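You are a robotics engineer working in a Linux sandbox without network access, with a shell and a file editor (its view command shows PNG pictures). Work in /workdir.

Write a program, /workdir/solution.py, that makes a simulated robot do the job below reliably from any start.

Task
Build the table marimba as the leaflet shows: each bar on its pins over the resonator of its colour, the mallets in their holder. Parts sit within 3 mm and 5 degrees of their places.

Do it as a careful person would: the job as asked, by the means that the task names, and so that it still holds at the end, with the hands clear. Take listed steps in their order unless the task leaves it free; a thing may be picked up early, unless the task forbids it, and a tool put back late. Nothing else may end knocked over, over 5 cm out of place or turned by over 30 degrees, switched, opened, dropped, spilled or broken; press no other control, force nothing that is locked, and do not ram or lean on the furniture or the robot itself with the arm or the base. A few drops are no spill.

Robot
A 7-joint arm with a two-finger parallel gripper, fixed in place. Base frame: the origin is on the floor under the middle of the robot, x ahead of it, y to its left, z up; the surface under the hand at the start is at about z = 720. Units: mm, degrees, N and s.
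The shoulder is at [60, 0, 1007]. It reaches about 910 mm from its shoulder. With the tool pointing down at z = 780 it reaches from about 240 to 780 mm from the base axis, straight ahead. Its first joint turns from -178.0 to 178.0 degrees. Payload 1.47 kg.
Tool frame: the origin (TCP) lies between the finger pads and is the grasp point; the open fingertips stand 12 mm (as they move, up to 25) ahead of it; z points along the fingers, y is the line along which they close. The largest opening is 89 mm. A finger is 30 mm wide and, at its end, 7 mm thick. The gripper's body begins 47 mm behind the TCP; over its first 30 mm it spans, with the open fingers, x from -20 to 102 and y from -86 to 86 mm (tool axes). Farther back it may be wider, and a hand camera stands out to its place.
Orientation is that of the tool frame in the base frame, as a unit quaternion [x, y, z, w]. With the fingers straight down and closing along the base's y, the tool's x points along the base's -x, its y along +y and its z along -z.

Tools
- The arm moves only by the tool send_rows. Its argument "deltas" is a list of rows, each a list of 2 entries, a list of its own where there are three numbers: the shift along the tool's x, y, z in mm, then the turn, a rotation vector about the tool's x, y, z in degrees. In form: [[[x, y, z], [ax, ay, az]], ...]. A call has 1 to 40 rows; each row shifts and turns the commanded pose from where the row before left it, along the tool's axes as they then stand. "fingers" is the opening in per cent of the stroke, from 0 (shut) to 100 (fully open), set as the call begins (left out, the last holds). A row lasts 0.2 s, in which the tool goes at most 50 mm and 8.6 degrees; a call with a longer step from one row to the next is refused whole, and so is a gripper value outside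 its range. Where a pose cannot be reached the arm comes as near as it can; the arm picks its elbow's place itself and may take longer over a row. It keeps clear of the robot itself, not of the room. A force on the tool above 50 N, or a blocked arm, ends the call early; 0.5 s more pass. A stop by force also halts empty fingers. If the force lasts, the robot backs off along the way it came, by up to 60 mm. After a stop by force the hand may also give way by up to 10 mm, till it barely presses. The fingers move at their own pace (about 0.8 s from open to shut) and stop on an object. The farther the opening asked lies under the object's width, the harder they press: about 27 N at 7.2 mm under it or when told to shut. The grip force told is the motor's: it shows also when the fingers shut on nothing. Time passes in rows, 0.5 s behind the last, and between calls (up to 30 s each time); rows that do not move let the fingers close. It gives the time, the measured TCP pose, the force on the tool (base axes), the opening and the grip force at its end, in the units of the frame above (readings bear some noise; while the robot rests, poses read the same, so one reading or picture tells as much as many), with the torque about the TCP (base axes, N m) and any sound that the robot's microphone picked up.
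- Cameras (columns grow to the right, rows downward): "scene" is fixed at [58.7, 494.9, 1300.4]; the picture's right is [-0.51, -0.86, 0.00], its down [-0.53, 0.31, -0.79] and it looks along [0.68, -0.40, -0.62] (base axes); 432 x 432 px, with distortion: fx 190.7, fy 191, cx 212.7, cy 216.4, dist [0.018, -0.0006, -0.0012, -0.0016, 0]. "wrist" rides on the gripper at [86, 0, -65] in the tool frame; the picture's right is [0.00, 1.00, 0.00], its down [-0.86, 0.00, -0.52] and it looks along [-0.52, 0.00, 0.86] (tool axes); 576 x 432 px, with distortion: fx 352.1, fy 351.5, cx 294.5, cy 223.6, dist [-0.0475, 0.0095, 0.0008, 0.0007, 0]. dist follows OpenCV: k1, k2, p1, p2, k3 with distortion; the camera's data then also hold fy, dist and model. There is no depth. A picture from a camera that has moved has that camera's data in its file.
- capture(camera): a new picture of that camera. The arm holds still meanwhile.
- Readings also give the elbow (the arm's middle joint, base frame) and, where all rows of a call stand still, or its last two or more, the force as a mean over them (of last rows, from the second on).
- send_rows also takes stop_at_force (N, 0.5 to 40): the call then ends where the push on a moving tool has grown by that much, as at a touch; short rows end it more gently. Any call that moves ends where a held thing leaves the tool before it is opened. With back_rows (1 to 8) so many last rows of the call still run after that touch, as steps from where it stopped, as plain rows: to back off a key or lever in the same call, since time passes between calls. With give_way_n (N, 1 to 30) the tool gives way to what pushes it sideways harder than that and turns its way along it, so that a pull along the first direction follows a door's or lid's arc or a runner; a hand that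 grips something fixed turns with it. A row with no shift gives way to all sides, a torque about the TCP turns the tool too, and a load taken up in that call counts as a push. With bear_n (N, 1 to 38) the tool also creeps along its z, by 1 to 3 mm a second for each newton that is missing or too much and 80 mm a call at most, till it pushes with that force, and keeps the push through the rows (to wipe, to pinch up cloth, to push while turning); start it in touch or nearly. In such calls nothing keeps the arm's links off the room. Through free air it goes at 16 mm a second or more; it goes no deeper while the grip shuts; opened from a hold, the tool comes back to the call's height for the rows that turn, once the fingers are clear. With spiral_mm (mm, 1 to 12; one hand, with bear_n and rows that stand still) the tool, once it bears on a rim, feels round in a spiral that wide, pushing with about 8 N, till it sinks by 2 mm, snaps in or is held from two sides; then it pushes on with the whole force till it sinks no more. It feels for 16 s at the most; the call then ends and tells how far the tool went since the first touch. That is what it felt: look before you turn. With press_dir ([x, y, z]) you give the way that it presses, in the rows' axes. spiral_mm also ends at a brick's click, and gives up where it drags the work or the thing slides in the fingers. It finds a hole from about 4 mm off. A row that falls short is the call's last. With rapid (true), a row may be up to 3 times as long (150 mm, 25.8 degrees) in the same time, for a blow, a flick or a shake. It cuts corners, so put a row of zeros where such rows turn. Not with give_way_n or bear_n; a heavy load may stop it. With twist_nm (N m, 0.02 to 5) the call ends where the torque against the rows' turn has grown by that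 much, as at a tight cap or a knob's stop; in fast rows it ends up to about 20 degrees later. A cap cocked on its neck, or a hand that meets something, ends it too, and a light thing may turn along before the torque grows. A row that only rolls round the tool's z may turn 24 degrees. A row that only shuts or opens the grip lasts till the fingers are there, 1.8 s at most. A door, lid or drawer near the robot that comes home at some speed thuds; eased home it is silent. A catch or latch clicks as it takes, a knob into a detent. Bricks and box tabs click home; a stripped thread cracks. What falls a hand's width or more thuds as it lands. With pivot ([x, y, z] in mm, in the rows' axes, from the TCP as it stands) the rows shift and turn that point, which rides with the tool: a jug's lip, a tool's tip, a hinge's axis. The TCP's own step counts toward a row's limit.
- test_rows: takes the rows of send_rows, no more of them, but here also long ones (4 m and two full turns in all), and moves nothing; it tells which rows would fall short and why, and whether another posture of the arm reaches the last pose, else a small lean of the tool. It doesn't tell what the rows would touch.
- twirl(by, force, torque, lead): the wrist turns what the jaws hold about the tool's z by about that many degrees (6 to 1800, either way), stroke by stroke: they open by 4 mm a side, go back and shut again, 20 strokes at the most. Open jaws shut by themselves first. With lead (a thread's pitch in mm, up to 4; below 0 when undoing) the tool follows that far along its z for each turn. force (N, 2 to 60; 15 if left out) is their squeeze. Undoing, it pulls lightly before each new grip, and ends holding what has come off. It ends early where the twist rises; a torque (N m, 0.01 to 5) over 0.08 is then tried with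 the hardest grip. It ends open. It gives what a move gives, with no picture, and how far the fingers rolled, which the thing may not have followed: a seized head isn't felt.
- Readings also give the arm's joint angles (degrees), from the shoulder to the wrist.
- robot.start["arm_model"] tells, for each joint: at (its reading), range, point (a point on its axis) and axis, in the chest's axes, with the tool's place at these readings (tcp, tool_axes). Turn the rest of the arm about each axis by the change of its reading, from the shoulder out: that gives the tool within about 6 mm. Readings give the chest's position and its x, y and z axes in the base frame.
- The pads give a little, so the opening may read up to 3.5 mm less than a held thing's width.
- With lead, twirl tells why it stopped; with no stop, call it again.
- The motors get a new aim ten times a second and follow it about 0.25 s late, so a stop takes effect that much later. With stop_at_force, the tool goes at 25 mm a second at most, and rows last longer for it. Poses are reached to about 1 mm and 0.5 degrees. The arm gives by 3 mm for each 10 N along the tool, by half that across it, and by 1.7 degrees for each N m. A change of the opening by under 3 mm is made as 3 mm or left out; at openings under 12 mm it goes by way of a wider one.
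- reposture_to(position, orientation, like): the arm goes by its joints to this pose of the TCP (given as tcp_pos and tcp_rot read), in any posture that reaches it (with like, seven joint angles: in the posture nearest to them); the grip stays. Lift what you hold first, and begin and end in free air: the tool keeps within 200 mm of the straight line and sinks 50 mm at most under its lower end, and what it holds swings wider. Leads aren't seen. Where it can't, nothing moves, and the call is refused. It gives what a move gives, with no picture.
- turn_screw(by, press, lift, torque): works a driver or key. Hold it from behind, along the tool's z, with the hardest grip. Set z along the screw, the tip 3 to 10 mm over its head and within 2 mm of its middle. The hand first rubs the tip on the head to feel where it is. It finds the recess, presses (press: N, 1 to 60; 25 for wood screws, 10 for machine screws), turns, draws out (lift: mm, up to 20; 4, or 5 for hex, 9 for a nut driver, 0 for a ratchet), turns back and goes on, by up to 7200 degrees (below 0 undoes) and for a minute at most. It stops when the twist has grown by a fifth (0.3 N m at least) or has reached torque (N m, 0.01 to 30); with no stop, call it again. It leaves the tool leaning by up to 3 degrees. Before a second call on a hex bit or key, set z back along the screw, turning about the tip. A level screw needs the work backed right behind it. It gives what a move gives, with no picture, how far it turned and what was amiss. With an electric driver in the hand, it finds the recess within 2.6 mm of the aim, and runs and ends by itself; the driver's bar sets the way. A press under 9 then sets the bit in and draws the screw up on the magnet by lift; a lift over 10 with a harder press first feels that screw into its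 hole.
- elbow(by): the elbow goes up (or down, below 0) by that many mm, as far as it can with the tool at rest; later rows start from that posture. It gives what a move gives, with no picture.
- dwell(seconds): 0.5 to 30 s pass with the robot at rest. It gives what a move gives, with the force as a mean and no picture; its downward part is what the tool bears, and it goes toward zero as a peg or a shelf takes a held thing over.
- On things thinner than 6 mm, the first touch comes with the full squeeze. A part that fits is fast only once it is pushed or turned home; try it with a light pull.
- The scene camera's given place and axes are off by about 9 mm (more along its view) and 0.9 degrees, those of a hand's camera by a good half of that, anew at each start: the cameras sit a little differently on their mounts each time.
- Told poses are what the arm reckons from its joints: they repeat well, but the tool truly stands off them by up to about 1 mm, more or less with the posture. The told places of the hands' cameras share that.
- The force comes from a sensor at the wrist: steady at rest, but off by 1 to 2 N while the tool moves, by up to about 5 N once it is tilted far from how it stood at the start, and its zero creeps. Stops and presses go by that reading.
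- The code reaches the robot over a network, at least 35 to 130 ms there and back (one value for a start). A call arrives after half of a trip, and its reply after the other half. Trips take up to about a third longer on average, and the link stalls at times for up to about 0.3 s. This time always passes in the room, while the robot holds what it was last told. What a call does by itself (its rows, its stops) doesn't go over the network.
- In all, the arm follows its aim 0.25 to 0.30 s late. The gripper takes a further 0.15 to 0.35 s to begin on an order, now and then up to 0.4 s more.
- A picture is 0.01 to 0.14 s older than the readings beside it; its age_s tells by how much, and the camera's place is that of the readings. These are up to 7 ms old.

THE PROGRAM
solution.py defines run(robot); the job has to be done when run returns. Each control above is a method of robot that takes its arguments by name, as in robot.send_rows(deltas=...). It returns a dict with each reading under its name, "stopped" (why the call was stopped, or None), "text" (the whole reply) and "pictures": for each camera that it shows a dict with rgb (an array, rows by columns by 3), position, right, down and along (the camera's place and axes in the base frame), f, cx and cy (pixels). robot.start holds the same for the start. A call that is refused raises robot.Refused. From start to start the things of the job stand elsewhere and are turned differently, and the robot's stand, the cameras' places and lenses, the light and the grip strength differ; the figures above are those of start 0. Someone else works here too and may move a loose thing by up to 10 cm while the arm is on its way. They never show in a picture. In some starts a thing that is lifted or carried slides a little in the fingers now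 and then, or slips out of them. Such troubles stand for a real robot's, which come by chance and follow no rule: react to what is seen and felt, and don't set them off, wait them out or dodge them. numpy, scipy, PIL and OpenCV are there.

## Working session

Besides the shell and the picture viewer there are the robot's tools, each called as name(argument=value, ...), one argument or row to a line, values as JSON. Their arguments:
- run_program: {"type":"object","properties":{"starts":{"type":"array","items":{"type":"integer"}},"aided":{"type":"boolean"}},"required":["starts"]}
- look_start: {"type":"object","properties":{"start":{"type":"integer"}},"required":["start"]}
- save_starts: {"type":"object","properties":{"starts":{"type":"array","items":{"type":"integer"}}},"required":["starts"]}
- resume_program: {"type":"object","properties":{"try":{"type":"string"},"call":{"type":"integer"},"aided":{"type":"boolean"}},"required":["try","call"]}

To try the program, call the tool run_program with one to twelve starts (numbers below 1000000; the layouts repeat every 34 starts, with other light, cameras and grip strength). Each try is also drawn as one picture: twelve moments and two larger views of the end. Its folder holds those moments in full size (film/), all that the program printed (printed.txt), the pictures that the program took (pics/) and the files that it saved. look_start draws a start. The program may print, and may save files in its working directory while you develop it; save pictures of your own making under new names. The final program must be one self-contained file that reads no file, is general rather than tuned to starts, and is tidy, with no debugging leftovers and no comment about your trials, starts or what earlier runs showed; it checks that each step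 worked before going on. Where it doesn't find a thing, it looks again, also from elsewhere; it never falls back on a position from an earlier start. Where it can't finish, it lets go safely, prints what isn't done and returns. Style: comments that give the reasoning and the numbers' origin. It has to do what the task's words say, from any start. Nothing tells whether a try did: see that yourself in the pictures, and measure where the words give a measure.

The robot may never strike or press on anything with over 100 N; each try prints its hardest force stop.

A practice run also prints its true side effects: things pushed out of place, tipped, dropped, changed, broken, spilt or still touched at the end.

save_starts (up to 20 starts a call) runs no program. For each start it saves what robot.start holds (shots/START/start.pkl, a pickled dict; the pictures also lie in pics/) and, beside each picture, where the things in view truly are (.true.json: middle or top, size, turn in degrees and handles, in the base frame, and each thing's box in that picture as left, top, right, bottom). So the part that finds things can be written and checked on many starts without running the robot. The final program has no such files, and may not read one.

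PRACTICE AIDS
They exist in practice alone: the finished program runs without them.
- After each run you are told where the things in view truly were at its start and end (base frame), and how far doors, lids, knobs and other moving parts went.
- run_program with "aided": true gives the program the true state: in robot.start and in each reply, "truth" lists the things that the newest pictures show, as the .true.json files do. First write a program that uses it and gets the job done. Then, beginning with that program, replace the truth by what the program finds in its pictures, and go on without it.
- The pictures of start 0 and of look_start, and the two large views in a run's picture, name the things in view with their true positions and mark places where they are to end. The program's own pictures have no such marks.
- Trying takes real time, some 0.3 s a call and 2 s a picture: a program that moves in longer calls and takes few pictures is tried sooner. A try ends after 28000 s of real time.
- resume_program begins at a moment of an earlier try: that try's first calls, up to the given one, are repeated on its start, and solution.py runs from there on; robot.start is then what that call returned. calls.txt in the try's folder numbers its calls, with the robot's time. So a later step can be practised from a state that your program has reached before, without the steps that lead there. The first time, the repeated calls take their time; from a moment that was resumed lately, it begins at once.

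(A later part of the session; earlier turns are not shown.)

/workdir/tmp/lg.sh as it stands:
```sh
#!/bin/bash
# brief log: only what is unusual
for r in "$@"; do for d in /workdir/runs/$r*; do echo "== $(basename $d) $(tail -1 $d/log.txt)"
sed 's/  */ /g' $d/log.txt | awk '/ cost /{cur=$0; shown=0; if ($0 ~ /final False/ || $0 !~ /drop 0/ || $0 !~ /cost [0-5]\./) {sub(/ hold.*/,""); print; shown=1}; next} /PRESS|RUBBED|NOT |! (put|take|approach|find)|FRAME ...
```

run_program(
  starts=[2,4,6,7,9,10,12,13,14,18,19,22],
)

```text
start 2: the program ran to its end; ended at 801 s after 490 calls; force stops 0; side effects: none; picture: runs/019_start2/film.png
truly, at the start (base frame, mm): red resonator middle [686.0, 303.0, 742.0], turned 75.0 degrees; red marimba bar middle [443.0, -300.0, 742.0], turned -90.0 degrees; orange resonator middle [651.0, -254.0, 777.0], turned 63.0 degrees; orange marimba bar middle [443.0, 255.0, 742.0], turned -90.0 degrees; yellow resonator middle [641.0, 386.0, 773.0], turned -118.0 degrees; yellow marimba bar middle [370.0, 404.0, 738.0], turned -106.0 degrees; green resonator middle [590.0, -355.0, 769.0], turned -90.0 degrees; green marimba bar middle [443.0, -245.0, 742.0], turned -90.0 degrees; teal resonator middle [662.0, 239.0, 765.0], turned 55.0 degrees; teal marimba bar middle [543.0, 489.0, 731.0], turned -113.0 degrees; blue resonator middle [664.0, -362.0, 761.0], turned -153.0 degrees; blue marimba bar middle [443.0, -355.0, 742.0], turned -90.0 degrees; purple resonator middle [661.0, 451.0, 757.0], turned -157.0 degrees; purple marimba bar middle [443.0, 310.0, 742.0], turned -90.0 degrees; inlaid front panel middle [451.0, 10.0, 753.0], turned -90.0 degrees; pin rail middle [407.0, 10.0, 745.0], turned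 -90.0 degrees
truly, at the end (base frame, mm): red resonator middle [574.0, 151.0, 805.0], turned 0.0 degrees; red marimba bar middle [574.0, 152.0, 870.0], turned -90.0 degrees; orange resonator middle [574.0, 106.0, 809.0], turned -90.0 degrees; orange marimba bar middle [573.0, 107.0, 870.0], turned -90.0 degrees; yellow marimba bar middle [575.0, 61.0, 870.0], turned -90.0 degrees; green resonator middle [574.0, 16.0, 817.0], turned 90.0 degrees; green marimba bar middle [574.0, 16.0, 870.0], turned -90.0 degrees; teal resonator middle [574.0, -29.0, 821.0], turned -90.0 degrees; teal marimba bar middle [574.0, -29.0, 870.0], turned -90.0 degrees; blue resonator middle [575.0, -74.0, 825.0], turned 90.0 degrees; blue marimba bar middle [575.0, -74.0, 870.0], turned -90.0 degrees; purple resonator middle [574.0, -119.0, 829.0], turned 90.0 degrees; purple marimba bar middle [575.0, -118.0, 870.0], turned -90.0 degrees; inlaid front panel middle [508.0, 15.0, 820.0], turned -90.0 degrees; pin rail middle [614.0, 16.0, 866.0], turned -93.0 degrees; marimba mallet middle [601.0, -179.0, 857.0], turned -164.0 degrees
orange resonator: the orange resonator slipped out of the fingers
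yellow bar: the yellow bar slipped out of the fingers
The marimba is built.

start 4: the program ran to its end; ended at 709 s after 444 calls; force stops 0; side effects: none; picture: runs/019_start4/film.png
truly, at the start (base frame, mm): red resonator middle [631.0, 327.0, 743.0], turned -159.0 degrees; red marimba bar middle [393.0, -300.0, 742.0], turned -90.0 degrees; orange resonator middle [540.0, -245.0, 777.0], turned -90.0 degrees; orange marimba bar middle [393.0, 255.0, 742.0], turned -90.0 degrees; yellow resonator middle [632.0, 452.0, 773.0], turned -79.0 degrees; yellow marimba bar middle [511.0, 480.0, 726.0], turned 93.0 degrees; green resonator middle [615.0, -373.0, 769.0], turned -20.0 degrees; green marimba bar middle [393.0, -245.0, 742.0], turned -90.0 degrees; teal resonator middle [626.0, 236.0, 765.0], turned 121.0 degrees; teal marimba bar middle [370.0, 482.0, 736.0], turned 142.0 degrees; blue resonator middle [609.0, -293.0, 761.0], turned 6.0 degrees; blue marimba bar middle [366.0, -389.0, 735.0], turned 141.0 degrees; purple resonator middle [618.0, 399.0, 757.0], turned -17.0 degrees; purple marimba bar middle [403.0, 373.0, 742.0], turned 109.0 degrees; inlaid front panel middle [401.0, 10.0, 753.0], turned -90.0 degrees; pin rail middle [357.0, 10.0, 745.0], turned -90.0 degrees
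truly, at the end (base frame, mm): red resonator middle [524.0, 151.0, 805.0], turned 0.0 degrees; red marimba bar middle [525.0, 151.0, 870.0], turned -90.0 degrees; orange resonator middle [524.0, 106.0, 809.0], turned 90.0 degrees; orange marimba bar middle [524.0, 106.0, 870.0], turned -90.0 degrees; yellow resonator middle [525.0, 61.0, 813.0], turned 0.0 degrees; yellow marimba bar middle [525.0, 63.0, 870.0], turned 90.0 degrees; green resonator middle [524.0, 16.0, 817.0], turned 180.0 degrees; green marimba bar middle [525.0, 16.0, 870.0], turned -90.0 degrees; teal resonator middle [524.0, -29.0, 821.0], turned 0.0 degrees; teal marimba bar middle [524.0, -29.0, 870.0], turned 90.0 degrees; blue resonator middle [524.0, -74.0, 825.0], turned -90.0 degrees; blue marimba bar middle [524.0, -74.0, 870.0], turned 90.0 degrees; purple resonator middle [524.0, -119.0, 829.0], turned 180.0 degrees; purple marimba bar middle [524.0, -119.0, 870.0], turned 90.0 degrees; inlaid front panel middle [458.0, 16.0, 820.0], turned -90.0 degrees; pin rail middle [564.0, 16.0, 866.0], turned -94.0 degrees
orange resonator: the orange resonator slipped out of the fingers
green bar: the green bar slipped out of the fingers
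The marimba is built.

start 6: the program ran to its end; ended at 442 s after 236 calls; force stops 0; side effects: none; picture: runs/019_start6/film.png
truly, at the start (base frame, mm): red resonator middle [490.0, 260.0, 781.0], turned -90.0 degrees; red marimba bar middle [343.0, -350.0, 742.0], turned -90.0 degrees; orange resonator middle [543.0, -303.0, 777.0], turned -171.0 degrees; orange marimba bar middle [360.0, 191.0, 742.0], turned -75.0 degrees; yellow resonator middle [537.0, 343.0, 773.0], turned 176.0 degrees; yellow marimba bar middle [286.0, 432.0, 736.0], turned -170.0 degrees; green resonator middle [568.0, -433.0, 769.0], turned 49.0 degrees; green marimba bar middle [343.0, -295.0, 742.0], turned -90.0 degrees; teal resonator middle [553.0, 221.0, 765.0], turned -152.0 degrees; teal marimba bar middle [372.0, 435.0, 735.0], turned 34.0 degrees; blue resonator middle [490.0, -350.0, 761.0], turned -90.0 degrees; blue marimba bar middle [308.0, -439.0, 739.0], turned -37.0 degrees; purple resonator middle [490.0, 315.0, 757.0], turned -90.0 degrees; purple marimba bar middle [343.0, 260.0, 742.0], turned -90.0 degrees; inlaid front panel middle [351.0, -40.0, 753.0], turned -90.0 degrees; pin rail middle [307.0, -40.0, 745.0], turned -90.0 degrees
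truly, at the end (base frame, mm): red resonator middle [476.0, 100.0, 805.0], turned 0.0 degrees; red marimba bar middle [343.0, -350.0, 742.0], turned -90.0 degrees; orange resonator middle [476.0, 55.0, 809.0], turned -90.0 degrees; orange marimba bar middle [360.0, 191.0, 742.0], turned -75.0 degrees; yellow resonator middle [533.0, 294.0, 743.0], turned 178.0 degrees; yellow marimba bar middle [286.0, 433.0, 736.0], turned -170.0 degrees; green resonator middle [475.0, -35.0, 817.0], turned -90.0 degrees; green marimba bar middle [343.0, -295.0, 742.0], turned -90.0 degrees; teal resonator middle [476.0, -80.0, 821.0], turned 180.0 degrees; teal marimba bar middle [372.0, 435.0, 735.0], turned 34.0 degrees; blue resonator middle [475.0, -125.0, 825.0], turned -180.0 degrees; blue marimba bar middle [307.0, -438.0, 739.0], turned -34.0 degrees; purple resonator middle [398.0, -122.0, 743.0], turned 144.0 degrees; purple marimba bar middle [343.0, 260.0, 742.0], turned -90.0 degrees; inlaid front panel middle [351.0, -40.0, 753.0], turned -90.0 degrees; pin rail middle [307.0, -40.0, 745.0], turned -90.0 degrees
yellow resonator: the yellow resonator slipped out of the fingers
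green resonator: a move was cut short
purple resonator: the purple resonator slipped out of the fingers
yellow resonator: the hand finds no room to take the yellow resonator
purple resonator: the hand finds no room to take the purple resonator
yellow resonator: the hand finds no room to take the yellow resonator
purple resonator: the hand finds no room to take the purple resonator
yellow resonator: the hand finds no room to take the yellow resonator
purple resonator: the hand finds no room to take the purple resonator
Stopped: a step of the leaflet could not be finished
Not done: yellow resonator, purple resonator, panel, rail, rail, red bar, orange bar, yellow bar, green bar, teal bar, blue bar, purple bar, mallet, mallet

start 7: the program ran to its end; ended at 911 s after 521 calls; force stops 0; side effects: none; picture: runs/019_start7/film.png
truly, at the start (base frame, mm): red resonator middle [540.0, 360.0, 781.0], turned -90.0 degrees; red marimba bar middle [393.0, -250.0, 742.0], turned -90.0 degrees; orange resonator middle [606.0, -223.0, 777.0], turned 63.0 degrees; orange marimba bar middle [332.0, 303.0, 740.0], turned 88.0 degrees; yellow resonator middle [591.0, 439.0, 773.0], turned 58.0 degrees; yellow marimba bar middle [393.0, 415.0, 742.0], turned -90.0 degrees; green resonator middle [615.0, -305.0, 769.0], turned -35.0 degrees; green marimba bar middle [393.0, -195.0, 742.0], turned -90.0 degrees; teal resonator middle [607.0, 280.0, 765.0], turned -50.0 degrees; teal marimba bar middle [312.0, 464.0, 737.0], turned -92.0 degrees; blue resonator middle [540.0, -250.0, 761.0], turned -90.0 degrees; blue marimba bar middle [393.0, -305.0, 742.0], turned -90.0 degrees; purple resonator middle [608.0, 503.0, 757.0], turned 179.0 degrees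; purple marimba bar middle [393.0, 360.0, 742.0], turned -90.0 degrees; inlaid front panel middle [401.0, 60.0, 753.0], turned -90.0 degrees; pin rail middle [357.0, 60.0, 745.0], turned -90.0 degrees
truly, at the end (base frame, mm): red marimba bar middle [524.0, 200.0, 870.0], turned -90.0 degrees; orange marimba bar middle [525.0, 155.0, 870.0], turned 90.0 degrees; yellow resonator middle [524.0, 110.0, 813.0], turned 90.0 degrees; yellow marimba bar middle [524.0, 110.0, 870.0], turned -90.0 degrees; green resonator middle [524.0, 65.0, 817.0], turned 90.0 degrees; green marimba bar middle [525.0, 65.0, 870.0], turned -90.0 degrees; teal resonator middle [524.0, 20.0, 821.0], turned -90.0 degrees; teal marimba bar middle [524.0, 19.0, 870.0], turned -90.0 degrees; blue resonator middle [524.0, -25.0, 825.0], turned 180.0 degrees; blue marimba bar middle [524.0, -25.0, 870.0], turned -90.0 degrees; purple resonator middle [524.0, -70.0, 829.0], turned 0.0 degrees; purple marimba bar middle [524.0, -70.0, 870.0], turned -90.0 degrees; inlaid front panel middle [458.0, 64.0, 820.0], turned -90.0 degrees; pin rail middle [565.0, 64.0, 866.0], turned -93.0 degrees; marimba mallet middle [551.0, -133.0, 857.0], turned -90.0 degrees; pin rail middle [484.0, 64.0, 866.0], turned -87.0 degrees
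green resonator: the green resonator is not where it seemed to be
green resonator: the green resonator is not where it seemed to be
The marimba is built.

start 9: the program ran to its end; ended at 748 s after 462 calls; force stops 0; side effects: none; picture: runs/019_start9/film.png
truly, at the start (base frame, mm): red resonator middle [661.0, 290.0, 743.0], turned 20.0 degrees; red marimba bar middle [443.0, -300.0, 742.0], turned -90.0 degrees; orange resonator middle [551.0, -238.0, 777.0], turned 0.0 degrees; orange marimba bar middle [443.0, 255.0, 742.0], turned -90.0 degrees; yellow resonator middle [590.0, 420.0, 773.0], turned -90.0 degrees; yellow marimba bar middle [443.0, 365.0, 742.0], turned -90.0 degrees; green resonator middle [472.0, -383.0, 769.0], turned -22.0 degrees; green marimba bar middle [443.0, -245.0, 742.0], turned -90.0 degrees; teal resonator middle [590.0, 255.0, 765.0], turned -90.0 degrees; teal marimba bar middle [477.0, 422.0, 741.0], turned -78.0 degrees; blue resonator middle [649.0, -260.0, 761.0], turned -152.0 degrees; blue marimba bar middle [373.0, -379.0, 735.0], turned -123.0 degrees; purple resonator middle [674.0, 444.0, 757.0], turned 142.0 degrees; purple marimba bar middle [443.0, 310.0, 742.0], turned -90.0 degrees; inlaid front panel middle [451.0, 10.0, 753.0], turned -90.0 degrees; pin rail middle [407.0, 10.0, 745.0], turned -90.0 degrees
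truly, at the end (base frame, mm): red resonator middle [575.0, 151.0, 805.0], turned 0.0 degrees; red marimba bar middle [576.0, 152.0, 870.0], turned -90.0 degrees; orange marimba bar middle [575.0, 106.0, 870.0], turned -90.0 degrees; yellow marimba bar middle [575.0, 61.0, 870.0], turned -90.0 degrees; green resonator middle [575.0, 16.0, 817.0], turned 90.0 degrees; green marimba bar middle [576.0, 16.0, 870.0], turned -90.0 degrees; teal resonator middle [575.0, -29.0, 821.0], turned 90.0 degrees; teal marimba bar middle [576.0, -28.0, 870.0], turned -90.0 degrees; blue resonator middle [575.0, -74.0, 825.0], turned -180.0 degrees; blue marimba bar middle [576.0, -74.0, 870.0], turned -90.0 degrees; purple resonator middle [574.0, -119.0, 829.0], turned 0.0 degrees; purple marimba bar middle [575.0, -119.0, 870.0], turned -90.0 degrees; inlaid front panel middle [509.0, 15.0, 820.0], turned -90.0 degrees; pin rail middle [535.0, 16.0, 866.0], turned 94.0 degrees; marimba mallet middle [601.0, -180.0, 856.0], turned -31.0 degrees; pin rail middle [615.0, 15.0, 866.0], turned -93.0 degrees
red resonator: the red resonator slipped out of the fingers
panel: the panel slipped out of the fingers
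The marimba is built.

start 10: the program ran to its end; ended at 828 s after 522 calls; force stops 0; side effects: none; picture: runs/019_start10/film.png
truly, at the start (base frame, mm): red resonator middle [669.0, 221.0, 743.0], turned -165.0 degrees; red marimba bar middle [443.0, -350.0, 742.0], turned -90.0 degrees; orange resonator middle [656.0, -425.0, 777.0], turned -59.0 degrees; orange marimba bar middle [443.0, 205.0, 742.0], turned -90.0 degrees; yellow resonator middle [671.0, 360.0, 773.0], turned 27.0 degrees; yellow marimba bar middle [346.0, 380.0, 735.0], turned -165.0 degrees; green resonator middle [535.0, -411.0, 769.0], turned -137.0 degrees; green marimba bar middle [443.0, -295.0, 742.0], turned -90.0 degrees; teal resonator middle [590.0, 205.0, 765.0], turned -90.0 degrees; teal marimba bar middle [475.0, 389.0, 741.0], turned -111.0 degrees; blue resonator middle [643.0, -350.0, 761.0], turned -23.0 degrees; blue marimba bar middle [426.0, -408.0, 742.0], turned -98.0 degrees; purple resonator middle [590.0, 315.0, 757.0], turned -90.0 degrees; purple marimba bar middle [443.0, 260.0, 742.0], turned -90.0 degrees; inlaid front panel middle [451.0, -40.0, 753.0], turned -90.0 degrees; pin rail middle [407.0, -40.0, 745.0], turned -90.0 degrees
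truly, at the end (base frame, mm): red resonator middle [575.0, 100.0, 805.0], turned 0.0 degrees; red marimba bar middle [575.0, 101.0, 870.0], turned -90.0 degrees; orange resonator middle [575.0, 55.0, 809.0], turned 0.0 degrees; orange marimba bar middle [576.0, 56.0, 870.0], turned -90.0 degrees; yellow resonator middle [574.0, 10.0, 813.0], turned 90.0 degrees; yellow marimba bar middle [575.0, 11.0, 870.0], turned -90.0 degrees; green resonator middle [575.0, -35.0, 817.0], turned -180.0 degrees; green marimba bar middle [575.0, -34.0, 870.0], turned -90.0 degrees; teal resonator middle [574.0, -80.0, 821.0], turned 90.0 degrees; teal marimba bar middle [576.0, -79.0, 870.0], turned -90.0 degrees; blue resonator middle [575.0, -125.0, 825.0], turned -90.0 degrees; blue marimba bar middle [575.0, -124.0, 870.0], turned 90.0 degrees; purple resonator middle [575.0, -170.0, 829.0], turned 180.0 degrees; purple marimba bar middle [576.0, -169.0, 870.0], turned -90.0 degrees; inlaid front panel middle [509.0, -36.0, 820.0], turned -90.0 degrees; pin rail middle [615.0, -34.0, 866.0], turned 86.0 degrees
mallet: it has left its place
mallet: the hand finds no room to take the mallet
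mallet: the hand finds no room to take the mallet
mallet: the hand finds no room to take the mallet
Stopped: a step of the leaflet could not be finished
Not done: mallet

start 12: the program ran to its end; ended at 673 s after 425 calls; force stops 0; side effects: none; picture: runs/019_start12/film.png
truly, at the start (base frame, mm): red resonator middle [668.0, 240.0, 743.0], turned 23.0 degrees; red marimba bar middle [443.0, -350.0, 742.0], turned -90.0 degrees; orange resonator middle [590.0, -295.0, 777.0], turned -90.0 degrees; orange marimba bar middle [443.0, 205.0, 742.0], turned -90.0 degrees; yellow resonator middle [642.0, 388.0, 773.0], turned 23.0 degrees; yellow marimba bar middle [457.0, 436.0, 726.0], turned 94.0 degrees; green resonator middle [641.0, -336.0, 769.0], turned 113.0 degrees; green marimba bar middle [443.0, -295.0, 742.0], turned -90.0 degrees; teal resonator middle [590.0, 205.0, 765.0], turned -90.0 degrees; teal marimba bar middle [371.0, 342.0, 739.0], turned 79.0 degrees; blue resonator middle [655.0, -400.0, 761.0], turned 82.0 degrees; blue marimba bar middle [443.0, -405.0, 742.0], turned -90.0 degrees; purple resonator middle [590.0, 315.0, 757.0], turned -90.0 degrees; purple marimba bar middle [443.0, 260.0, 742.0], turned -90.0 degrees; inlaid front panel middle [451.0, -40.0, 753.0], turned -90.0 degrees; pin rail middle [407.0, -40.0, 745.0], turned -90.0 degrees
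truly, at the end (base frame, mm): red marimba bar middle [575.0, 101.0, 870.0], turned -90.0 degrees; orange marimba bar middle [574.0, 56.0, 870.0], turned -90.0 degrees; yellow resonator middle [574.0, 11.0, 813.0], turned 90.0 degrees; yellow marimba bar middle [575.0, 11.0, 870.0], turned 90.0 degrees; green resonator middle [575.0, -35.0, 817.0], turned 90.0 degrees; green marimba bar middle [574.0, -33.0, 870.0], turned -90.0 degrees; teal resonator middle [574.0, -79.0, 821.0], turned 90.0 degrees; teal marimba bar middle [575.0, -78.0, 870.0], turned 90.0 degrees; blue resonator middle [575.0, -125.0, 825.0], turned 90.0 degrees; blue marimba bar middle [575.0, -123.0, 870.0], turned -90.0 degrees; purple resonator middle [574.0, -169.0, 829.0], turned 180.0 degrees; purple marimba bar middle [575.0, -169.0, 870.0], turned -90.0 degrees; inlaid front panel middle [508.0, -35.0, 820.0], turned -90.0 degrees; pin rail middle [534.0, -34.0, 866.0], turned -87.0 degrees; marimba mallet middle [550.0, -234.0, 857.0], turned -2.0 degrees; pin rail middle [614.0, -34.0, 866.0], turned 87.0 degrees
The marimba is built.

start 13: the program ran to its end; ended at 559 s after 338 calls; force stops 0; side effects: none; picture: runs/019_start13/film.png
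truly, at the start (base frame, mm): red resonator middle [673.0, 253.0, 742.0], turned 117.0 degrees; red marimba bar middle [443.0, -350.0, 742.0], turned -90.0 degrees; orange resonator middle [656.0, -400.0, 777.0], turned -70.0 degrees; orange marimba bar middle [443.0, 205.0, 742.0], turned -90.0 degrees; yellow resonator middle [590.0, 370.0, 773.0], turned -90.0 degrees; yellow marimba bar middle [443.0, 315.0, 742.0], turned -90.0 degrees; green resonator middle [500.0, -400.0, 769.0], turned -83.0 degrees; green marimba bar middle [443.0, -295.0, 742.0], turned -90.0 degrees; teal resonator middle [654.0, 193.0, 765.0], turned -67.0 degrees; teal marimba bar middle [460.0, 418.0, 737.0], turned -144.0 degrees; blue resonator middle [590.0, -350.0, 761.0], turned -90.0 degrees; blue marimba bar middle [355.0, -407.0, 736.0], turned -99.0 degrees; purple resonator middle [643.0, 371.0, 757.0], turned -112.0 degrees; purple marimba bar middle [443.0, 260.0, 742.0], turned -90.0 degrees; inlaid front panel middle [451.0, -40.0, 753.0], turned -90.0 degrees; pin rail middle [407.0, -40.0, 745.0], turned -90.0 degrees
truly, at the end (base frame, mm): red resonator middle [575.0, 100.0, 805.0], turned 0.0 degrees; red marimba bar middle [443.0, -350.0, 742.0], turned -90.0 degrees; orange resonator middle [575.0, 55.0, 809.0], turned 0.0 degrees; orange marimba bar middle [443.0, 205.0, 742.0], turned -90.0 degrees; yellow resonator middle [575.0, 10.0, 813.0], turned 0.0 degrees; yellow marimba bar middle [443.0, 315.0, 742.0], turned -90.0 degrees; green resonator middle [575.0, -35.0, 817.0], turned 180.0 degrees; green marimba bar middle [443.0, -295.0, 742.0], turned -90.0 degrees; teal resonator middle [575.0, -80.0, 821.0], turned -180.0 degrees; teal marimba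 bar middle [460.0, 418.0, 737.0], turned -144.0 degrees; blue resonator middle [575.0, -125.0, 825.0], turned 180.0 degrees; blue marimba bar middle [355.0, -407.0, 736.0], turned -99.0 degrees; purple resonator middle [575.0, -170.0, 829.0], turned -180.0 degrees; purple marimba bar middle [443.0, 260.0, 742.0], turned -90.0 degrees; inlaid front panel middle [509.0, -35.0, 820.0], turned -90.0 degrees; pin rail middle [615.0, -34.0, 866.0], turned 86.0 degrees
yellow resonator: the yellow resonator is not where it seemed to be
red resonator: a move was cut short
rail: the rail slipped out of the fingers
rail: the rail did not stay in its place
rail: the hand finds no room to take the rail
rail: the hand finds no room to take the rail
Stopped: a step of the leaflet could not be finished
Not done: rail, red bar, orange bar, yellow bar, green bar, teal bar, blue bar, purple bar, mallet, mallet

start 14: the program ran to its end; ended at 299 s after 169 calls; force stops 0; side effects: none; picture: runs/019_start14/film.png
truly, at the start (base frame, mm): red resonator middle [642.0, 368.0, 743.0], turned -170.0 degrees; red marimba bar middle [443.0, -250.0, 742.0], turned -90.0 degrees; orange marimba bar middle [443.0, 305.0, 742.0], turned -90.0 degrees; yellow resonator middle [657.0, 503.0, 773.0], turned -58.0 degrees; yellow marimba bar middle [443.0, 415.0, 742.0], turned -90.0 degrees; green resonator middle [590.0, -305.0, 769.0], turned -90.0 degrees; green marimba bar middle [443.0, -195.0, 742.0], turned -90.0 degrees; teal resonator middle [590.0, 305.0, 765.0], turned -90.0 degrees; teal marimba bar middle [412.0, 513.0, 732.0], turned 91.0 degrees; blue marimba bar middle [377.0, -333.0, 735.0], turned 60.0 degrees; purple resonator middle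 [590.0, 415.0, 757.0], turned -90.0 degrees; purple marimba bar middle [443.0, 360.0, 742.0], turned -90.0 degrees; inlaid front panel middle [451.0, 60.0, 753.0], turned -90.0 degrees; pin rail middle [407.0, 60.0, 745.0], turned -90.0 degrees; marimba mallet middle [590.0, -365.0, 808.0], turned -90.0 degrees; pin rail middle [365.0, 60.0, 745.0], turned -90.0 degrees
truly, at the end (base frame, mm): red resonator middle [642.0, 368.0, 743.0], turned -170.0 degrees; red marimba bar middle [443.0, -250.0, 742.0], turned -90.0 degrees; orange resonator middle [575.0, 155.0, 809.0], turned 0.0 degrees; orange marimba bar middle [443.0, 305.0, 742.0], turned -90.0 degrees; yellow resonator middle [575.0, 110.0, 813.0], turned 0.0 degrees; yellow marimba bar middle [443.0, 415.0, 742.0], turned -90.0 degrees; green resonator middle [575.0, 65.0, 817.0], turned 90.0 degrees; green marimba bar middle [443.0, -195.0, 742.0], turned -90.0 degrees; teal resonator middle [576.0, 20.0, 821.0], turned -90.0 degrees; teal marimba bar middle [412.0, 514.0, 732.0], turned 91.0 degrees; blue resonator middle [575.0, -25.0, 825.0], turned -180.0 degrees; blue marimba bar middle [377.0, -333.0, 735.0], turned 60.0 degrees; purple resonator middle [575.0, -70.0, 829.0], turned -180.0 degrees; purple marimba bar middle [443.0, 360.0, 742.0], turned -90.0 degrees; inlaid front panel middle [451.0, 60.0, 753.0], turned -90.0 degrees; pin rail middle [407.0, 60.0, 745.0], turned -90.0 degrees
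red resonator: the hand finds no room to take the red resonator
red resonator: the hand finds no room to take the red resonator
red resonator: the hand finds no room to take the red resonator
red resonator: the hand finds no room to take the red resonator
Stopped: a step of the leaflet could not be finished
Not done: red resonator, panel, rail, rail, red bar, orange bar, yellow bar, green bar, teal bar, blue bar, purple bar, mallet, mallet

start 18: the program ran to its end; ended at 734 s after 451 calls; force stops 0; side effects: none; picture: runs/019_start18/film.png
truly, at the start (base frame, mm): red resonator middle [590.0, 210.0, 781.0], turned -90.0 degrees; red marimba bar middle [443.0, -400.0, 742.0], turned -90.0 degrees; orange resonator middle [640.0, -331.0, 777.0], turned -5.0 degrees; orange marimba bar middle [443.0, 155.0, 742.0], turned -90.0 degrees; yellow resonator middle [656.0, 403.0, 734.0], turned -115.0 degrees; yellow marimba bar middle [443.0, 265.0, 742.0], turned -90.0 degrees; green resonator middle [658.0, -396.0, 769.0], turned 150.0 degrees; green marimba bar middle [443.0, -345.0, 742.0], turned -90.0 degrees; teal resonator middle [666.0, 156.0, 765.0], turned -97.0 degrees; teal marimba bar middle [492.0, 371.0, 736.0], turned 134.0 degrees; blue resonator middle [655.0, -462.0, 761.0], turned 36.0 degrees; blue marimba bar middle [415.0, -488.0, 741.0], turned -133.0 degrees; purple resonator middle [678.0, 327.0, 757.0], turned -81.0 degrees; purple marimba bar middle [443.0, 210.0, 742.0], turned -90.0 degrees; inlaid front panel middle [451.0, -90.0, 753.0], turned -90.0 degrees; pin rail middle [407.0, -90.0, 745.0], turned -90.0 degrees
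truly, at the end (base frame, mm): red resonator middle [574.0, 50.0, 805.0], turned 0.0 degrees; red marimba bar middle [574.0, 50.0, 870.0], turned -90.0 degrees; orange marimba bar middle [575.0, 5.0, 870.0], turned -90.0 degrees; yellow marimba bar middle [574.0, -41.0, 870.0], turned -90.0 degrees; green resonator middle [574.0, -86.0, 817.0], turned 180.0 degrees; green marimba bar middle [574.0, -85.0, 870.0], turned -90.0 degrees; teal resonator middle [574.0, -131.0, 821.0], turned 90.0 degrees; teal marimba bar middle [575.0, -130.0, 870.0], turned 90.0 degrees; blue resonator middle [574.0, -176.0, 825.0], turned 0.0 degrees; blue marimba bar middle [573.0, -175.0, 870.0], turned -90.0 degrees; purple resonator middle [575.0, -220.0, 829.0], turned 180.0 degrees; purple marimba bar middle [574.0, -220.0, 870.0], turned -90.0 degrees; inlaid front panel middle [508.0, -85.0, 820.0], turned -90.0 degrees; pin rail middle [614.0, -85.0, 866.0], turned 87.0 degrees; marimba mallet middle [601.0, -282.0, 857.0], turned -134.0 degrees; pin rail middle [534.0, -86.0, 866.0], turned -86.0 degrees
yellow resonator: the yellow resonator slipped out of the fingers
The marimba is built.

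start 19: the program ran to its end; ended at 825 s after 515 calls; force stops 0; side effects: none; picture: runs/019_start19/film.png
truly, at the start (base frame, mm): red resonator middle [640.0, 205.0, 741.0], turned 135.0 degrees; red marimba bar middle [393.0, -350.0, 742.0], turned -90.0 degrees; orange resonator middle [540.0, -295.0, 777.0], turned -90.0 degrees; orange marimba bar middle [380.0, 192.0, 742.0], turned 104.0 degrees; yellow resonator middle [540.0, 370.0, 773.0], turned -90.0 degrees; yellow marimba bar middle [341.0, 376.0, 741.0], turned -98.0 degrees; green resonator middle [603.0, -327.0, 769.0], turned 68.0 degrees; green marimba bar middle [393.0, -295.0, 742.0], turned -90.0 degrees; teal resonator middle [540.0, 205.0, 765.0], turned -90.0 degrees; teal marimba bar middle [518.0, 445.0, 726.0], turned -100.0 degrees; blue resonator middle [540.0, -350.0, 761.0], turned -90.0 degrees; blue marimba bar middle [393.0, -405.0, 742.0], turned -90.0 degrees; purple resonator middle [598.0, 375.0, 757.0], turned -111.0 degrees; purple marimba bar middle [387.0, 281.0, 742.0], turned 116.0 degrees; inlaid front panel middle [401.0, -40.0, 753.0], turned -90.0 degrees; pin rail middle [357.0, -40.0, 745.0], turned -90.0 degrees
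truly, at the end (base frame, mm): red marimba bar middle [525.0, 99.0, 870.0], turned -90.0 degrees; orange marimba bar middle [526.0, 55.0, 870.0], turned 90.0 degrees; yellow marimba bar middle [525.0, 10.0, 870.0], turned -90.0 degrees; green resonator middle [526.0, -35.0, 817.0], turned 0.0 degrees; green marimba bar middle [525.0, -36.0, 870.0], turned -90.0 degrees; teal resonator middle [525.0, -80.0, 821.0], turned 90.0 degrees; teal marimba bar middle [526.0, -80.0, 870.0], turned -90.0 degrees; blue resonator middle [525.0, -125.0, 825.0], turned 180.0 degrees; blue marimba bar middle [525.0, -125.0, 870.0], turned -90.0 degrees; purple resonator middle [525.0, -171.0, 829.0], turned 90.0 degrees; purple marimba bar middle [526.0, -170.0, 870.0], turned 90.0 degrees; inlaid front panel middle [459.0, -35.0, 820.0], turned -90.0 degrees; pin rail middle [565.0, -35.0, 866.0], turned 86.0 degrees; marimba mallet middle [500.0, -230.0, 857.0], turned 31.0 degrees; pin rail middle [486.0, -36.0, 866.0], turned -87.0 degrees; marimba mallet middle [551.0, -231.0, 857.0], turned -89.0 degrees
teal bar: the fingers met something on their way to the teal bar
teal bar: the hand finds no room to take the teal bar
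The marimba is built.

start 22: the program ran to its end; ended at 1146 s after 797 calls; force stops 0; side effects: none; picture: runs/019_start22/film.png
truly, at the start (base frame, mm): red resonator middle [615.0, 207.0, 743.0], turned -52.0 degrees; red marimba bar middle [393.0, -350.0, 742.0], turned -90.0 degrees; orange resonator middle [617.0, -373.0, 777.0], turned 105.0 degrees; orange marimba bar middle [393.0, 205.0, 742.0], turned -90.0 degrees; yellow resonator middle [540.0, 370.0, 773.0], turned -90.0 degrees; yellow marimba bar middle [393.0, 315.0, 742.0], turned -90.0 degrees; green resonator middle [540.0, -405.0, 769.0], turned -90.0 degrees; green marimba bar middle [393.0, -295.0, 742.0], turned -90.0 degrees; teal resonator middle [540.0, 205.0, 765.0], turned -90.0 degrees; teal marimba bar middle [366.0, 424.0, 732.0], turned 71.0 degrees; blue resonator middle [601.0, -313.0, 761.0], turned 35.0 degrees; blue marimba bar middle [393.0, -405.0, 742.0], turned -90.0 degrees; purple resonator middle [599.0, 368.0, 757.0], turned -66.0 degrees; purple marimba bar middle [393.0, 260.0, 742.0], turned -90.0 degrees; inlaid front panel middle [401.0, -40.0, 753.0], turned -90.0 degrees; pin rail middle [357.0, -40.0, 745.0], turned -90.0 degrees
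truly, at the end (base frame, mm): red resonator middle [526.0, 99.0, 805.0], turned 0.0 degrees; red marimba bar middle [394.0, -350.0, 742.0], turned -90.0 degrees; orange resonator middle [527.0, 54.0, 809.0], turned 180.0 degrees; orange marimba bar middle [394.0, 205.0, 742.0], turned -90.0 degrees; yellow resonator middle [526.0, 9.0, 813.0], turned 0.0 degrees; yellow marimba bar middle [394.0, 315.0, 742.0], turned -90.0 degrees; green resonator middle [526.0, -36.0, 817.0], turned 0.0 degrees; green marimba bar middle [394.0, -295.0, 742.0], turned -90.0 degrees; teal resonator middle [526.0, -81.0, 821.0], turned 90.0 degrees; teal marimba bar middle [367.0, 425.0, 732.0], turned 72.0 degrees; blue resonator middle [527.0, -126.0, 825.0], turned 0.0 degrees; blue marimba bar middle [394.0, -405.0, 742.0], turned -90.0 degrees; purple resonator middle [527.0, -171.0, 829.0], turned -180.0 degrees; purple marimba bar middle [394.0, 260.0, 742.0], turned -90.0 degrees; inlaid front panel middle [461.0, -35.0, 820.0], turned -90.0 degrees; pin rail middle [360.0, -27.0, 745.0], turned -90.0 degrees
yellow resonator: the yellow resonator is not where it seemed to be
red resonator: a move was cut short
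rail: the rail does not go in
rail: the rail does not go in
rail: the rail does not go in
rail: the rail does not go in
rail: the rail does not go in
Stopped: a step of the leaflet could not be finished
Not done: rail, red bar, orange bar, yellow bar, green bar, teal bar, blue bar, purple bar, mallet, mallet
```

```bash
cd /workdir && N=45 W=150 tmp/lg.sh 019_start6 019_start10 019_start13 019_start14
```

```text
== 019_start6 [442] cpu 92 pictures 62
[109] YELLOW RESONATOR [537. 342. 819.] cost 1.8 w32/46 tilt 0/0 drop 0 final True
[125] ! take the yellow resonator slipped out of the fingers
[125] GREEN RESONATOR [ 568. -433. 811.] cost 1.7 w32/46 tilt 0/0 drop 0 final True
[127] stop: stopped in row 1: the held thing left the tool; the commanded pose is now the measured one F [0.0, -0.2, -0.4] T [0.02, 0.01, -0.01] w 0.0
[127] ! approach a move was cut short
[184] PURPLE RESONATOR [490. 314. 787.] cost 1.5 w32/46 tilt 0/0 drop 0 final True
[207] stop: stopped in row 1: the held thing left the tool; the commanded pose is now the measured one F [0.0, 0.1, 0.3] T [-0.03, 0.01, 0.0] w 0.0
[208] stop: stopped in row 1: the held thing left the tool; the commanded pose is now the measured one F [0.2, 0.1, -0.2] T [-0.01, 0.02, 0.0] w 0.0
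[208] ! put the purple resonator slipped out of the fingers
[219] ! approach the hand finds no room to take the yellow resonator
[219] GREEN RESONATOR [ 568. -433. 811.] cost 1.8 w32/46 tilt 0/0 drop 0 final True
[227] located; missing ['yellow resonator', 'purple resonator']
[238] located; missing ['yellow resonator', 'purple resonator']
[238] GREEN RESONATOR [ 567. -432. 811.] cost 1.8 w32/46 tilt 0/0 drop 0 final True
[248] located; missing ['yellow resonator', 'purple resonator']
[260] located; missing ['yellow resonator', 'purple resonator']
[260] GREEN RESONATOR [ 567. -432. 811.] cost 1.8 w32/46 tilt 0/0 drop 0 final True
[270] located; missing ['yellow resonator', 'purple resonator']
[282] located; missing ['yellow resonator', 'purple resonator']
[282] GREEN RESONATOR [ 567. -432. 811.] cost 1.8 w32/46 tilt 0/0 drop 0 final True
[292] located; missing ['yellow resonator', 'purple resonator']
[304] located; missing ['yellow resonator', 'purple resonator']
[304] GREEN RESONATOR [ 568. -432. 809.] cost 1.8 w32/46 tilt 0/0 drop 0 final True
[314] located; missing ['yellow resonator', 'purple resonator']
[339] PRESS {'give_way_n': 2} [474.6 -35.1 880. ] F [-0.6, -0.2, 5.6]
[349] located; missing ['yellow resonator']
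[349] ! approach the hand finds no room to take the purple resonator
[371] located; missing ['purple resonator']
[371] ! approach the hand finds no room to take the yellow resonator
[379] swing False None [ -29. -45. 0. 149. 26. 67. -102.] [ -6. -47. 1. 151. -23. 64. 94.]
[382] swing False None [ -29. -45. 0. 149. 26. 67. -102.] [-16. -10. -1. 90. -0. 80. -3.]
[382] swing False None [ -29. -45. 0. 149. 26. 67. -102.] [-16. -10. -1. 90. -0. 80. -3.]
[384] swing False None [ -29. -45. 0. 149. 26. 67. -102.] [-21. -10. -2. 90. -0. 80. -52.]
[384] swing False None [-31. -44. 0. 139. 24. 76. -99.] [-21. -10. -2. 90. -0. 80. -52.]
[385] swing False None [-31. -44. 0. 139. 24. 76. -99.] [-20. -10. -5. 90. -1. 80. -75.]
[387] located; missing ['yellow resonator']
[387] ! approach the hand finds no room to take the purple resonator
[410] located; missing ['purple resonator']
[410] ! approach the hand finds no room to take the yellow resonator
[418] swing False None [ -29. -45. 0. 149. 26. 67. -102.] [ -6. -46. 2. 151. -24. 64. 94.]
[420] swing False None [ -29. -45. 0. 149. 26. 67. -102.] [-16. -10. -1. 90. -0. 80. -3.]
[420] swing False None [ -29. -45. 0. 149. 26. 67. -102.] [-16. -10. -1. 90. -0. 80. -3.]
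[422] swing False None [ -29. -45. 0. 149. 26. 67. -102.] [-20. -10. -2. 90. -1. 80. -52.]
[422] swing False None [-31. -44. 0. 139. 24. 76. -99.] [-20. -10. -2. 90. -1. 80. -52.]
[424] swing False None [-31. -44. 0. 139. 24. 76. -99.] [-24. -10. -1. 90. 0. 80. -76.]
== 019_start10 [828] cpu 78 pictures 131
[219] RED RESONATOR [656. 272. 746.] cost 7.1 w32/46 tilt 28/60 drop 5 final True
[234] swing False None [ 34. 31. 0. 76. -49. 109. -56.] [ 36. 52. -3. 45. -24. 93. 110.]
[598] MALLET [ 590. -465. 876.] cost 2.0 w24/38 tilt 10/10 drop 0 final True
[641] NOT SITTING mallet 3 edges 0.83 n 38 [ 0.06 5.12 -0.11 -2.03 0.14 -0.01]
[649] located; missing ['mallet']
[673] located; missing ['mallet']
[691] swing False None [-26. -57. 0. 157. 30. 59. -62.] [-55. -22. 33. 119. 27. 79. 171.]
[694] swing False None [-26. -57. 0. 157. 30. 59. -62.] [-44. -10. 3. 90. 1. 80. 54.]
[694] swing False None [-26. -57. 0. 155. 30. 60. -61.] [-44. -10. 3. 90. 1. 80. 54.]
[696] swing False None [-26. -57. 0. 155. 30. 60. -61.] [-37. -10. 1. 90. 0. 80. -4.]
[696] swing False None [-28. -54. 0. 141. 28. 71. -58.] [-37. -10. 1. 90. 0. 80. -4.]
[697] swing False None [-28. -54. 0. 141. 28. 71. -58.] [-33. -10. 0. 90. -0. 80. -31.]
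[708] ! approach the hand finds no room to take the mallet
[731] ! approach the hand finds no room to take the mallet
[752] located; missing ['mallet']
[775] located; missing ['mallet']
[795] swing False None [-26. -57. 0. 157. 30. 59. -62.] [-56. -22. 34. 119. 27. 79. 171.]
[798] swing False None [-26. -57. 0. 157. 30. 59. -62.] [-43. -10. 2. 90. 1. 80. 54.]
[798] swing False None [-26. -57. 0. 155. 30. 60. -61.] [-43. -10. 2. 90. 1. 80. 54.]
[800] swing False None [-26. -57. 0. 155. 30. 60. -61.] [-35. -10. 0. 90. 0. 80. -4.]
[800] swing False None [-28. -54. 0. 141. 28. 71. -58.] [-35. -10. 0. 90. 0. 80. -4.]
[802] swing False None [-28. -54. 0. 141. 28. 71. -58.] [-31. -10. -1. 90. 0. 80. -31.]
[813] ! approach the hand finds no room to take the mallet
== 019_start13 [559] cpu 65 pictures 86
[138] YELLOW RESONATOR [590. 370. 818.] cost 1.8 w32/46 tilt 0/0 drop 0 final True
[145] ! approach the yellow resonator is not where it seemed to be
[145] GREEN RESONATOR [ 501. -400. 810.] cost 1.8 w32/46 tilt 0/0 drop 0 final True
[152] located; missing ['yellow resonator']
[175] TEAL RESONATOR [654. 193. 802.] cost 1.8 w32/46 tilt 0/0 drop 0 final True
[180] located; missing ['yellow resonator']
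[202] BLUE RESONATOR [ 590. -350. 794.] cost 1.5 w32/46 tilt 0/0 drop 0 final True
[209] located; missing ['yellow resonator']
[231] PURPLE RESONATOR [644. 371. 786.] cost 1.5 w32/46 tilt 0/0 drop 0 final True
[240] located; missing ['yellow resonator']
[261] RED RESONATOR [720. 277. 744.] cost 1.3 w26/40 tilt 2/0 drop 0 final False
[267] located; missing ['yellow resonator']
[289] located; missing ['yellow resonator']
[289] RED RESONATOR [556. 446. 737.] cost 6.8 w32/46 tilt 38/50 drop 0 final True
[298] ! approach a move was cut short
[348] RED RESONATOR [556. 446. 737.] cost 6.8 w32/46 tilt 38/50 drop 0 final True
[427] RAIL [366. -40. 736.] cost 2.8 w14/28 tilt 10/10 drop 0 final True
[439] stop: stopped in row 1: the held thing left the tool; the commanded pose is now the measured one F [-0.3, 0.3, 0.0] T [-0.05, -0.04, -0.01] w 0.
[439] ! put the rail slipped out of the fingers
[473] RAIL [366. -84. 736.] cost 2.2 w14/28 tilt 10/10 drop 0 final True
[494] RUBBED 2 [-1.5 -0.09 0. 0. 0. 0. ] W [-0.1 -0.2 0.9 0.13 -0.04 -0.05]
[498] NOT SITTING rail 1 edges 0.50 n 210 [ 0.01 0.03 0. -0. 0. -0. ]
[510] NOT SITTING rail 3 edges 0.50 n 661 [-0.08 0.18 0. -0. -0. 0.02]
[510] ! put the rail did not stay in its place
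[528] ! approach the hand finds no room to take the rail
[546] ! approach the hand finds no room to take the rail
== 019_start14 [299] cpu 39 pictures 45
[193] PURPLE RESONATOR [591. 416. 786.] cost 1.5 w32/46 tilt 0/0 drop 0 final True
[221] ! approach the hand finds no room to take the red resonator
[242] ! approach the hand finds no room to take the red resonator
[264] ! approach the hand finds no room to take the red resonator
[285] ! approach the hand finds no room to take the red resonator
```

View /workdir/runs/019_start6/film.png

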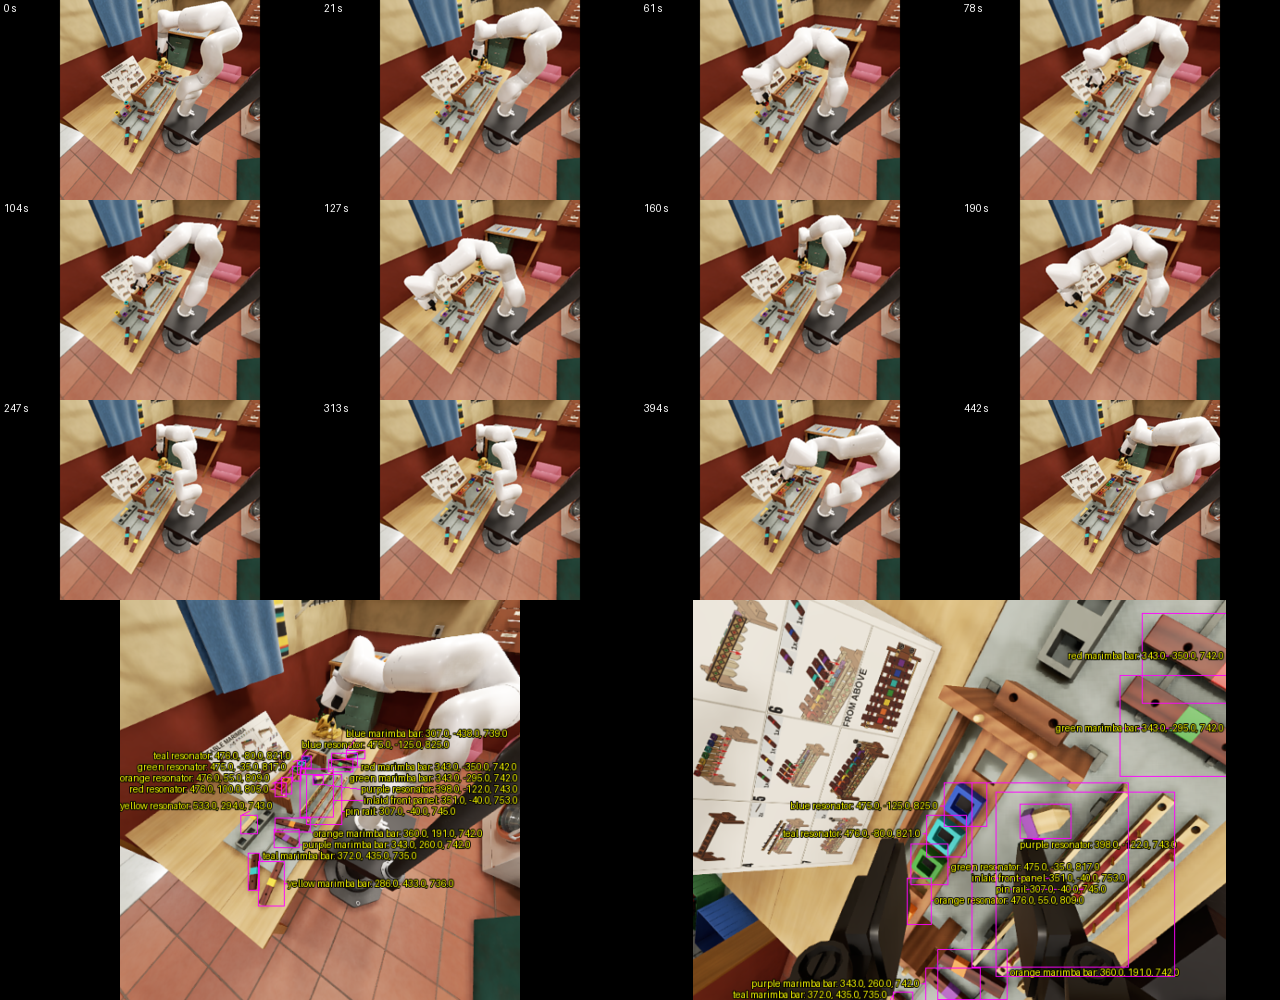

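```bash
cd /workdir && sed -n '/^\[109\] YELLOW/,/^\[240\]/p' runs/019_start6/log.txt | sed 's/  */ /g' | grep -v "TEAL\|BLUE" | cut -c1-170 | awk '/YELLOW|GREEN|PURPLE|took|!|stop|held/'; cat tmp/pv.py
```

```text
[109] YELLOW RESONATOR [537. 342. 819.] cost 1.8 w32/46 tilt 0/0 drop 0 final True hold [ 0. 0. 15.92]
[125] ! take the yellow resonator slipped out of the fingers
[125] GREEN RESONATOR [ 568. -433. 811.] cost 1.7 w32/46 tilt 0/0 drop 0 final True hold [ 0. 0. 15.92]
[127] stop: stopped in row 1: the held thing left the tool; the commanded pose is now the measured one F [0.0, -0.2, -0.4] T [0.02, 0.01, -0.01] w 0.0
[127] ! travel a move was cut short
[127] ! approach a move was cut short
[141] took: width 32.1 28.0 F [-0.1, 0.0, -0.5]
[145] held: change [-1.11 0.01 -0.48 0.16 -0.17 -0.03] edges 0.95 paint 0.74 n 69
[169] took: width 32.1 28.5 F [0.1, 0.3, -0.2]
[174] held: change [-0.93 0.31 -0.63 0.13 -0.3 -0.02] edges 0.94 paint 0.73 n 65
[184] PURPLE RESONATOR [490. 314. 787.] cost 1.5 w32/46 tilt 0/0 drop 0 final True hold [ 0. 0. 15.92]
[198] took: width 32.1 28.0 F [0.0, 0.1, -0.3]
[204] held: change [-1.77 0.34 5.26 -0.04 1.19 -0.13] edges 0.90 paint 0.74 n 69
[205] held: change [ 0.02 0.01 -0.03 -0.04 0.01 0. ] edges 0.89 paint 0.74 n 69
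[207] stop: stopped in row 1: the held thing left the tool; the commanded pose is now the measured one F [0.0, 0.1, 0.3] T [-0.03, 0.01, 0.0] w 0.0
[208] stop: stopped in row 1: the held thing left the tool; the commanded pose is now the measured one F [0.2, 0.1, -0.2] T [-0.01, 0.02, 0.0] w 0.0
[208] ! lower the purple resonator slipped out of the fingers
[208] ! put the purple resonator slipped out of the fingers
[219] ! prepare the hand finds no room to take the yellow resonator
[219] ! approach the hand finds no room to take the yellow resonator
[219] GREEN RESONATOR [ 568. -433. 811.] cost 1.8 w32/46 tilt 0/0 drop 0 final True hold [ 0. 0. 15.92]
[238] GREEN RESONATOR [ 567. -432. 811.] cost 1.8 w32/46 tilt 0/0 drop 0 final True hold [ 0. 0. 15.92]
[260] GREEN RESONATOR [ 567. -432. 811.] cost 1.8 w32/46 tilt 0/0 drop 0 final True hold [ 0. 0. 15.92]
[282] GREEN RESONATOR [ 567. -432. 811.] cost 1.8 w32/46 tilt 0/0 drop 0 final True hold [ 0. 0. 15.92]
[304] GREEN RESONATOR [ 568. -432. 809.] cost 1.8 w32/46 tilt 0/0 drop 0 final True hold [ 0. 0. 15.92]
[322] took: width 32.1 27.9 F [0.0, 0.3, -0.2]
[329] held: change [ 0.15 0.28 0.34 0.01 -0.04 -0.02] edges 0.88 paint 0.82 n 70
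[349] ! prepare the hand finds no room to take the purple resonator
[349] ! approach the hand finds no room to take the purple resonator
[371] ! prepare the hand finds no room to take the yellow resonator
[371] ! approach the hand finds no room to take the yellow resonator
[385] ! travel there is no free way
[387] ! prepare the hand finds no room to take the purple resonator
[387] ! approach the hand finds no room to take the purple resonator
[410] ! prepare the hand finds no room to take the yellow resonator
[410] ! approach the hand finds no room to take the yellow resonator
[424] ! travel there is no free way
[426] ! prepare the hand finds no room to take the purple resonator
[426] ! approach the hand finds no room to take the purple resonator
from common import *
K={p.name:p.shape for p in kit()}
def getpic(run,n):
    st=pickle.load(open(f'{run}/p{n:03}.pkl','rb'));t=st['told']
    d=dict(rgb=cv2.imdecode(st['rgb'],1),f=st['focal'][0],fy=st['focal'][1],cx=st['centre'][0],cy=st['centre'][1],dist=st['dist'],right=t[:3,0],down=t[:3,1],along=t[:3,2],position=t[:3,3])
    return Picture(d,st['opening'],st['E']),st
def items(p,st):
    it=[(K[n],a) for n,a,d in st['parts'] if a is not None]
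    if st['frame'] is not None: it.append((FRAME,st['frame']))
    if st['held']: it.append((K[st['held']],p.tool@inverse(st['hold'])))
    return it
if __name__=='__main__':
    run=glob.glob(f'runs/{sys.argv[1]}*')[0];sc=float(sys.argv[2]);ids=[int(a) for a in sys.argv[4:]]
    ims=[]
    for n in ids:
        p,st=getpic(run,abs(n));ims.append(draw(p,items(p,st) if n>0 else [],sc))
    grid(ims,int(sys.argv[3]),'tmp/o.png',ids)
```

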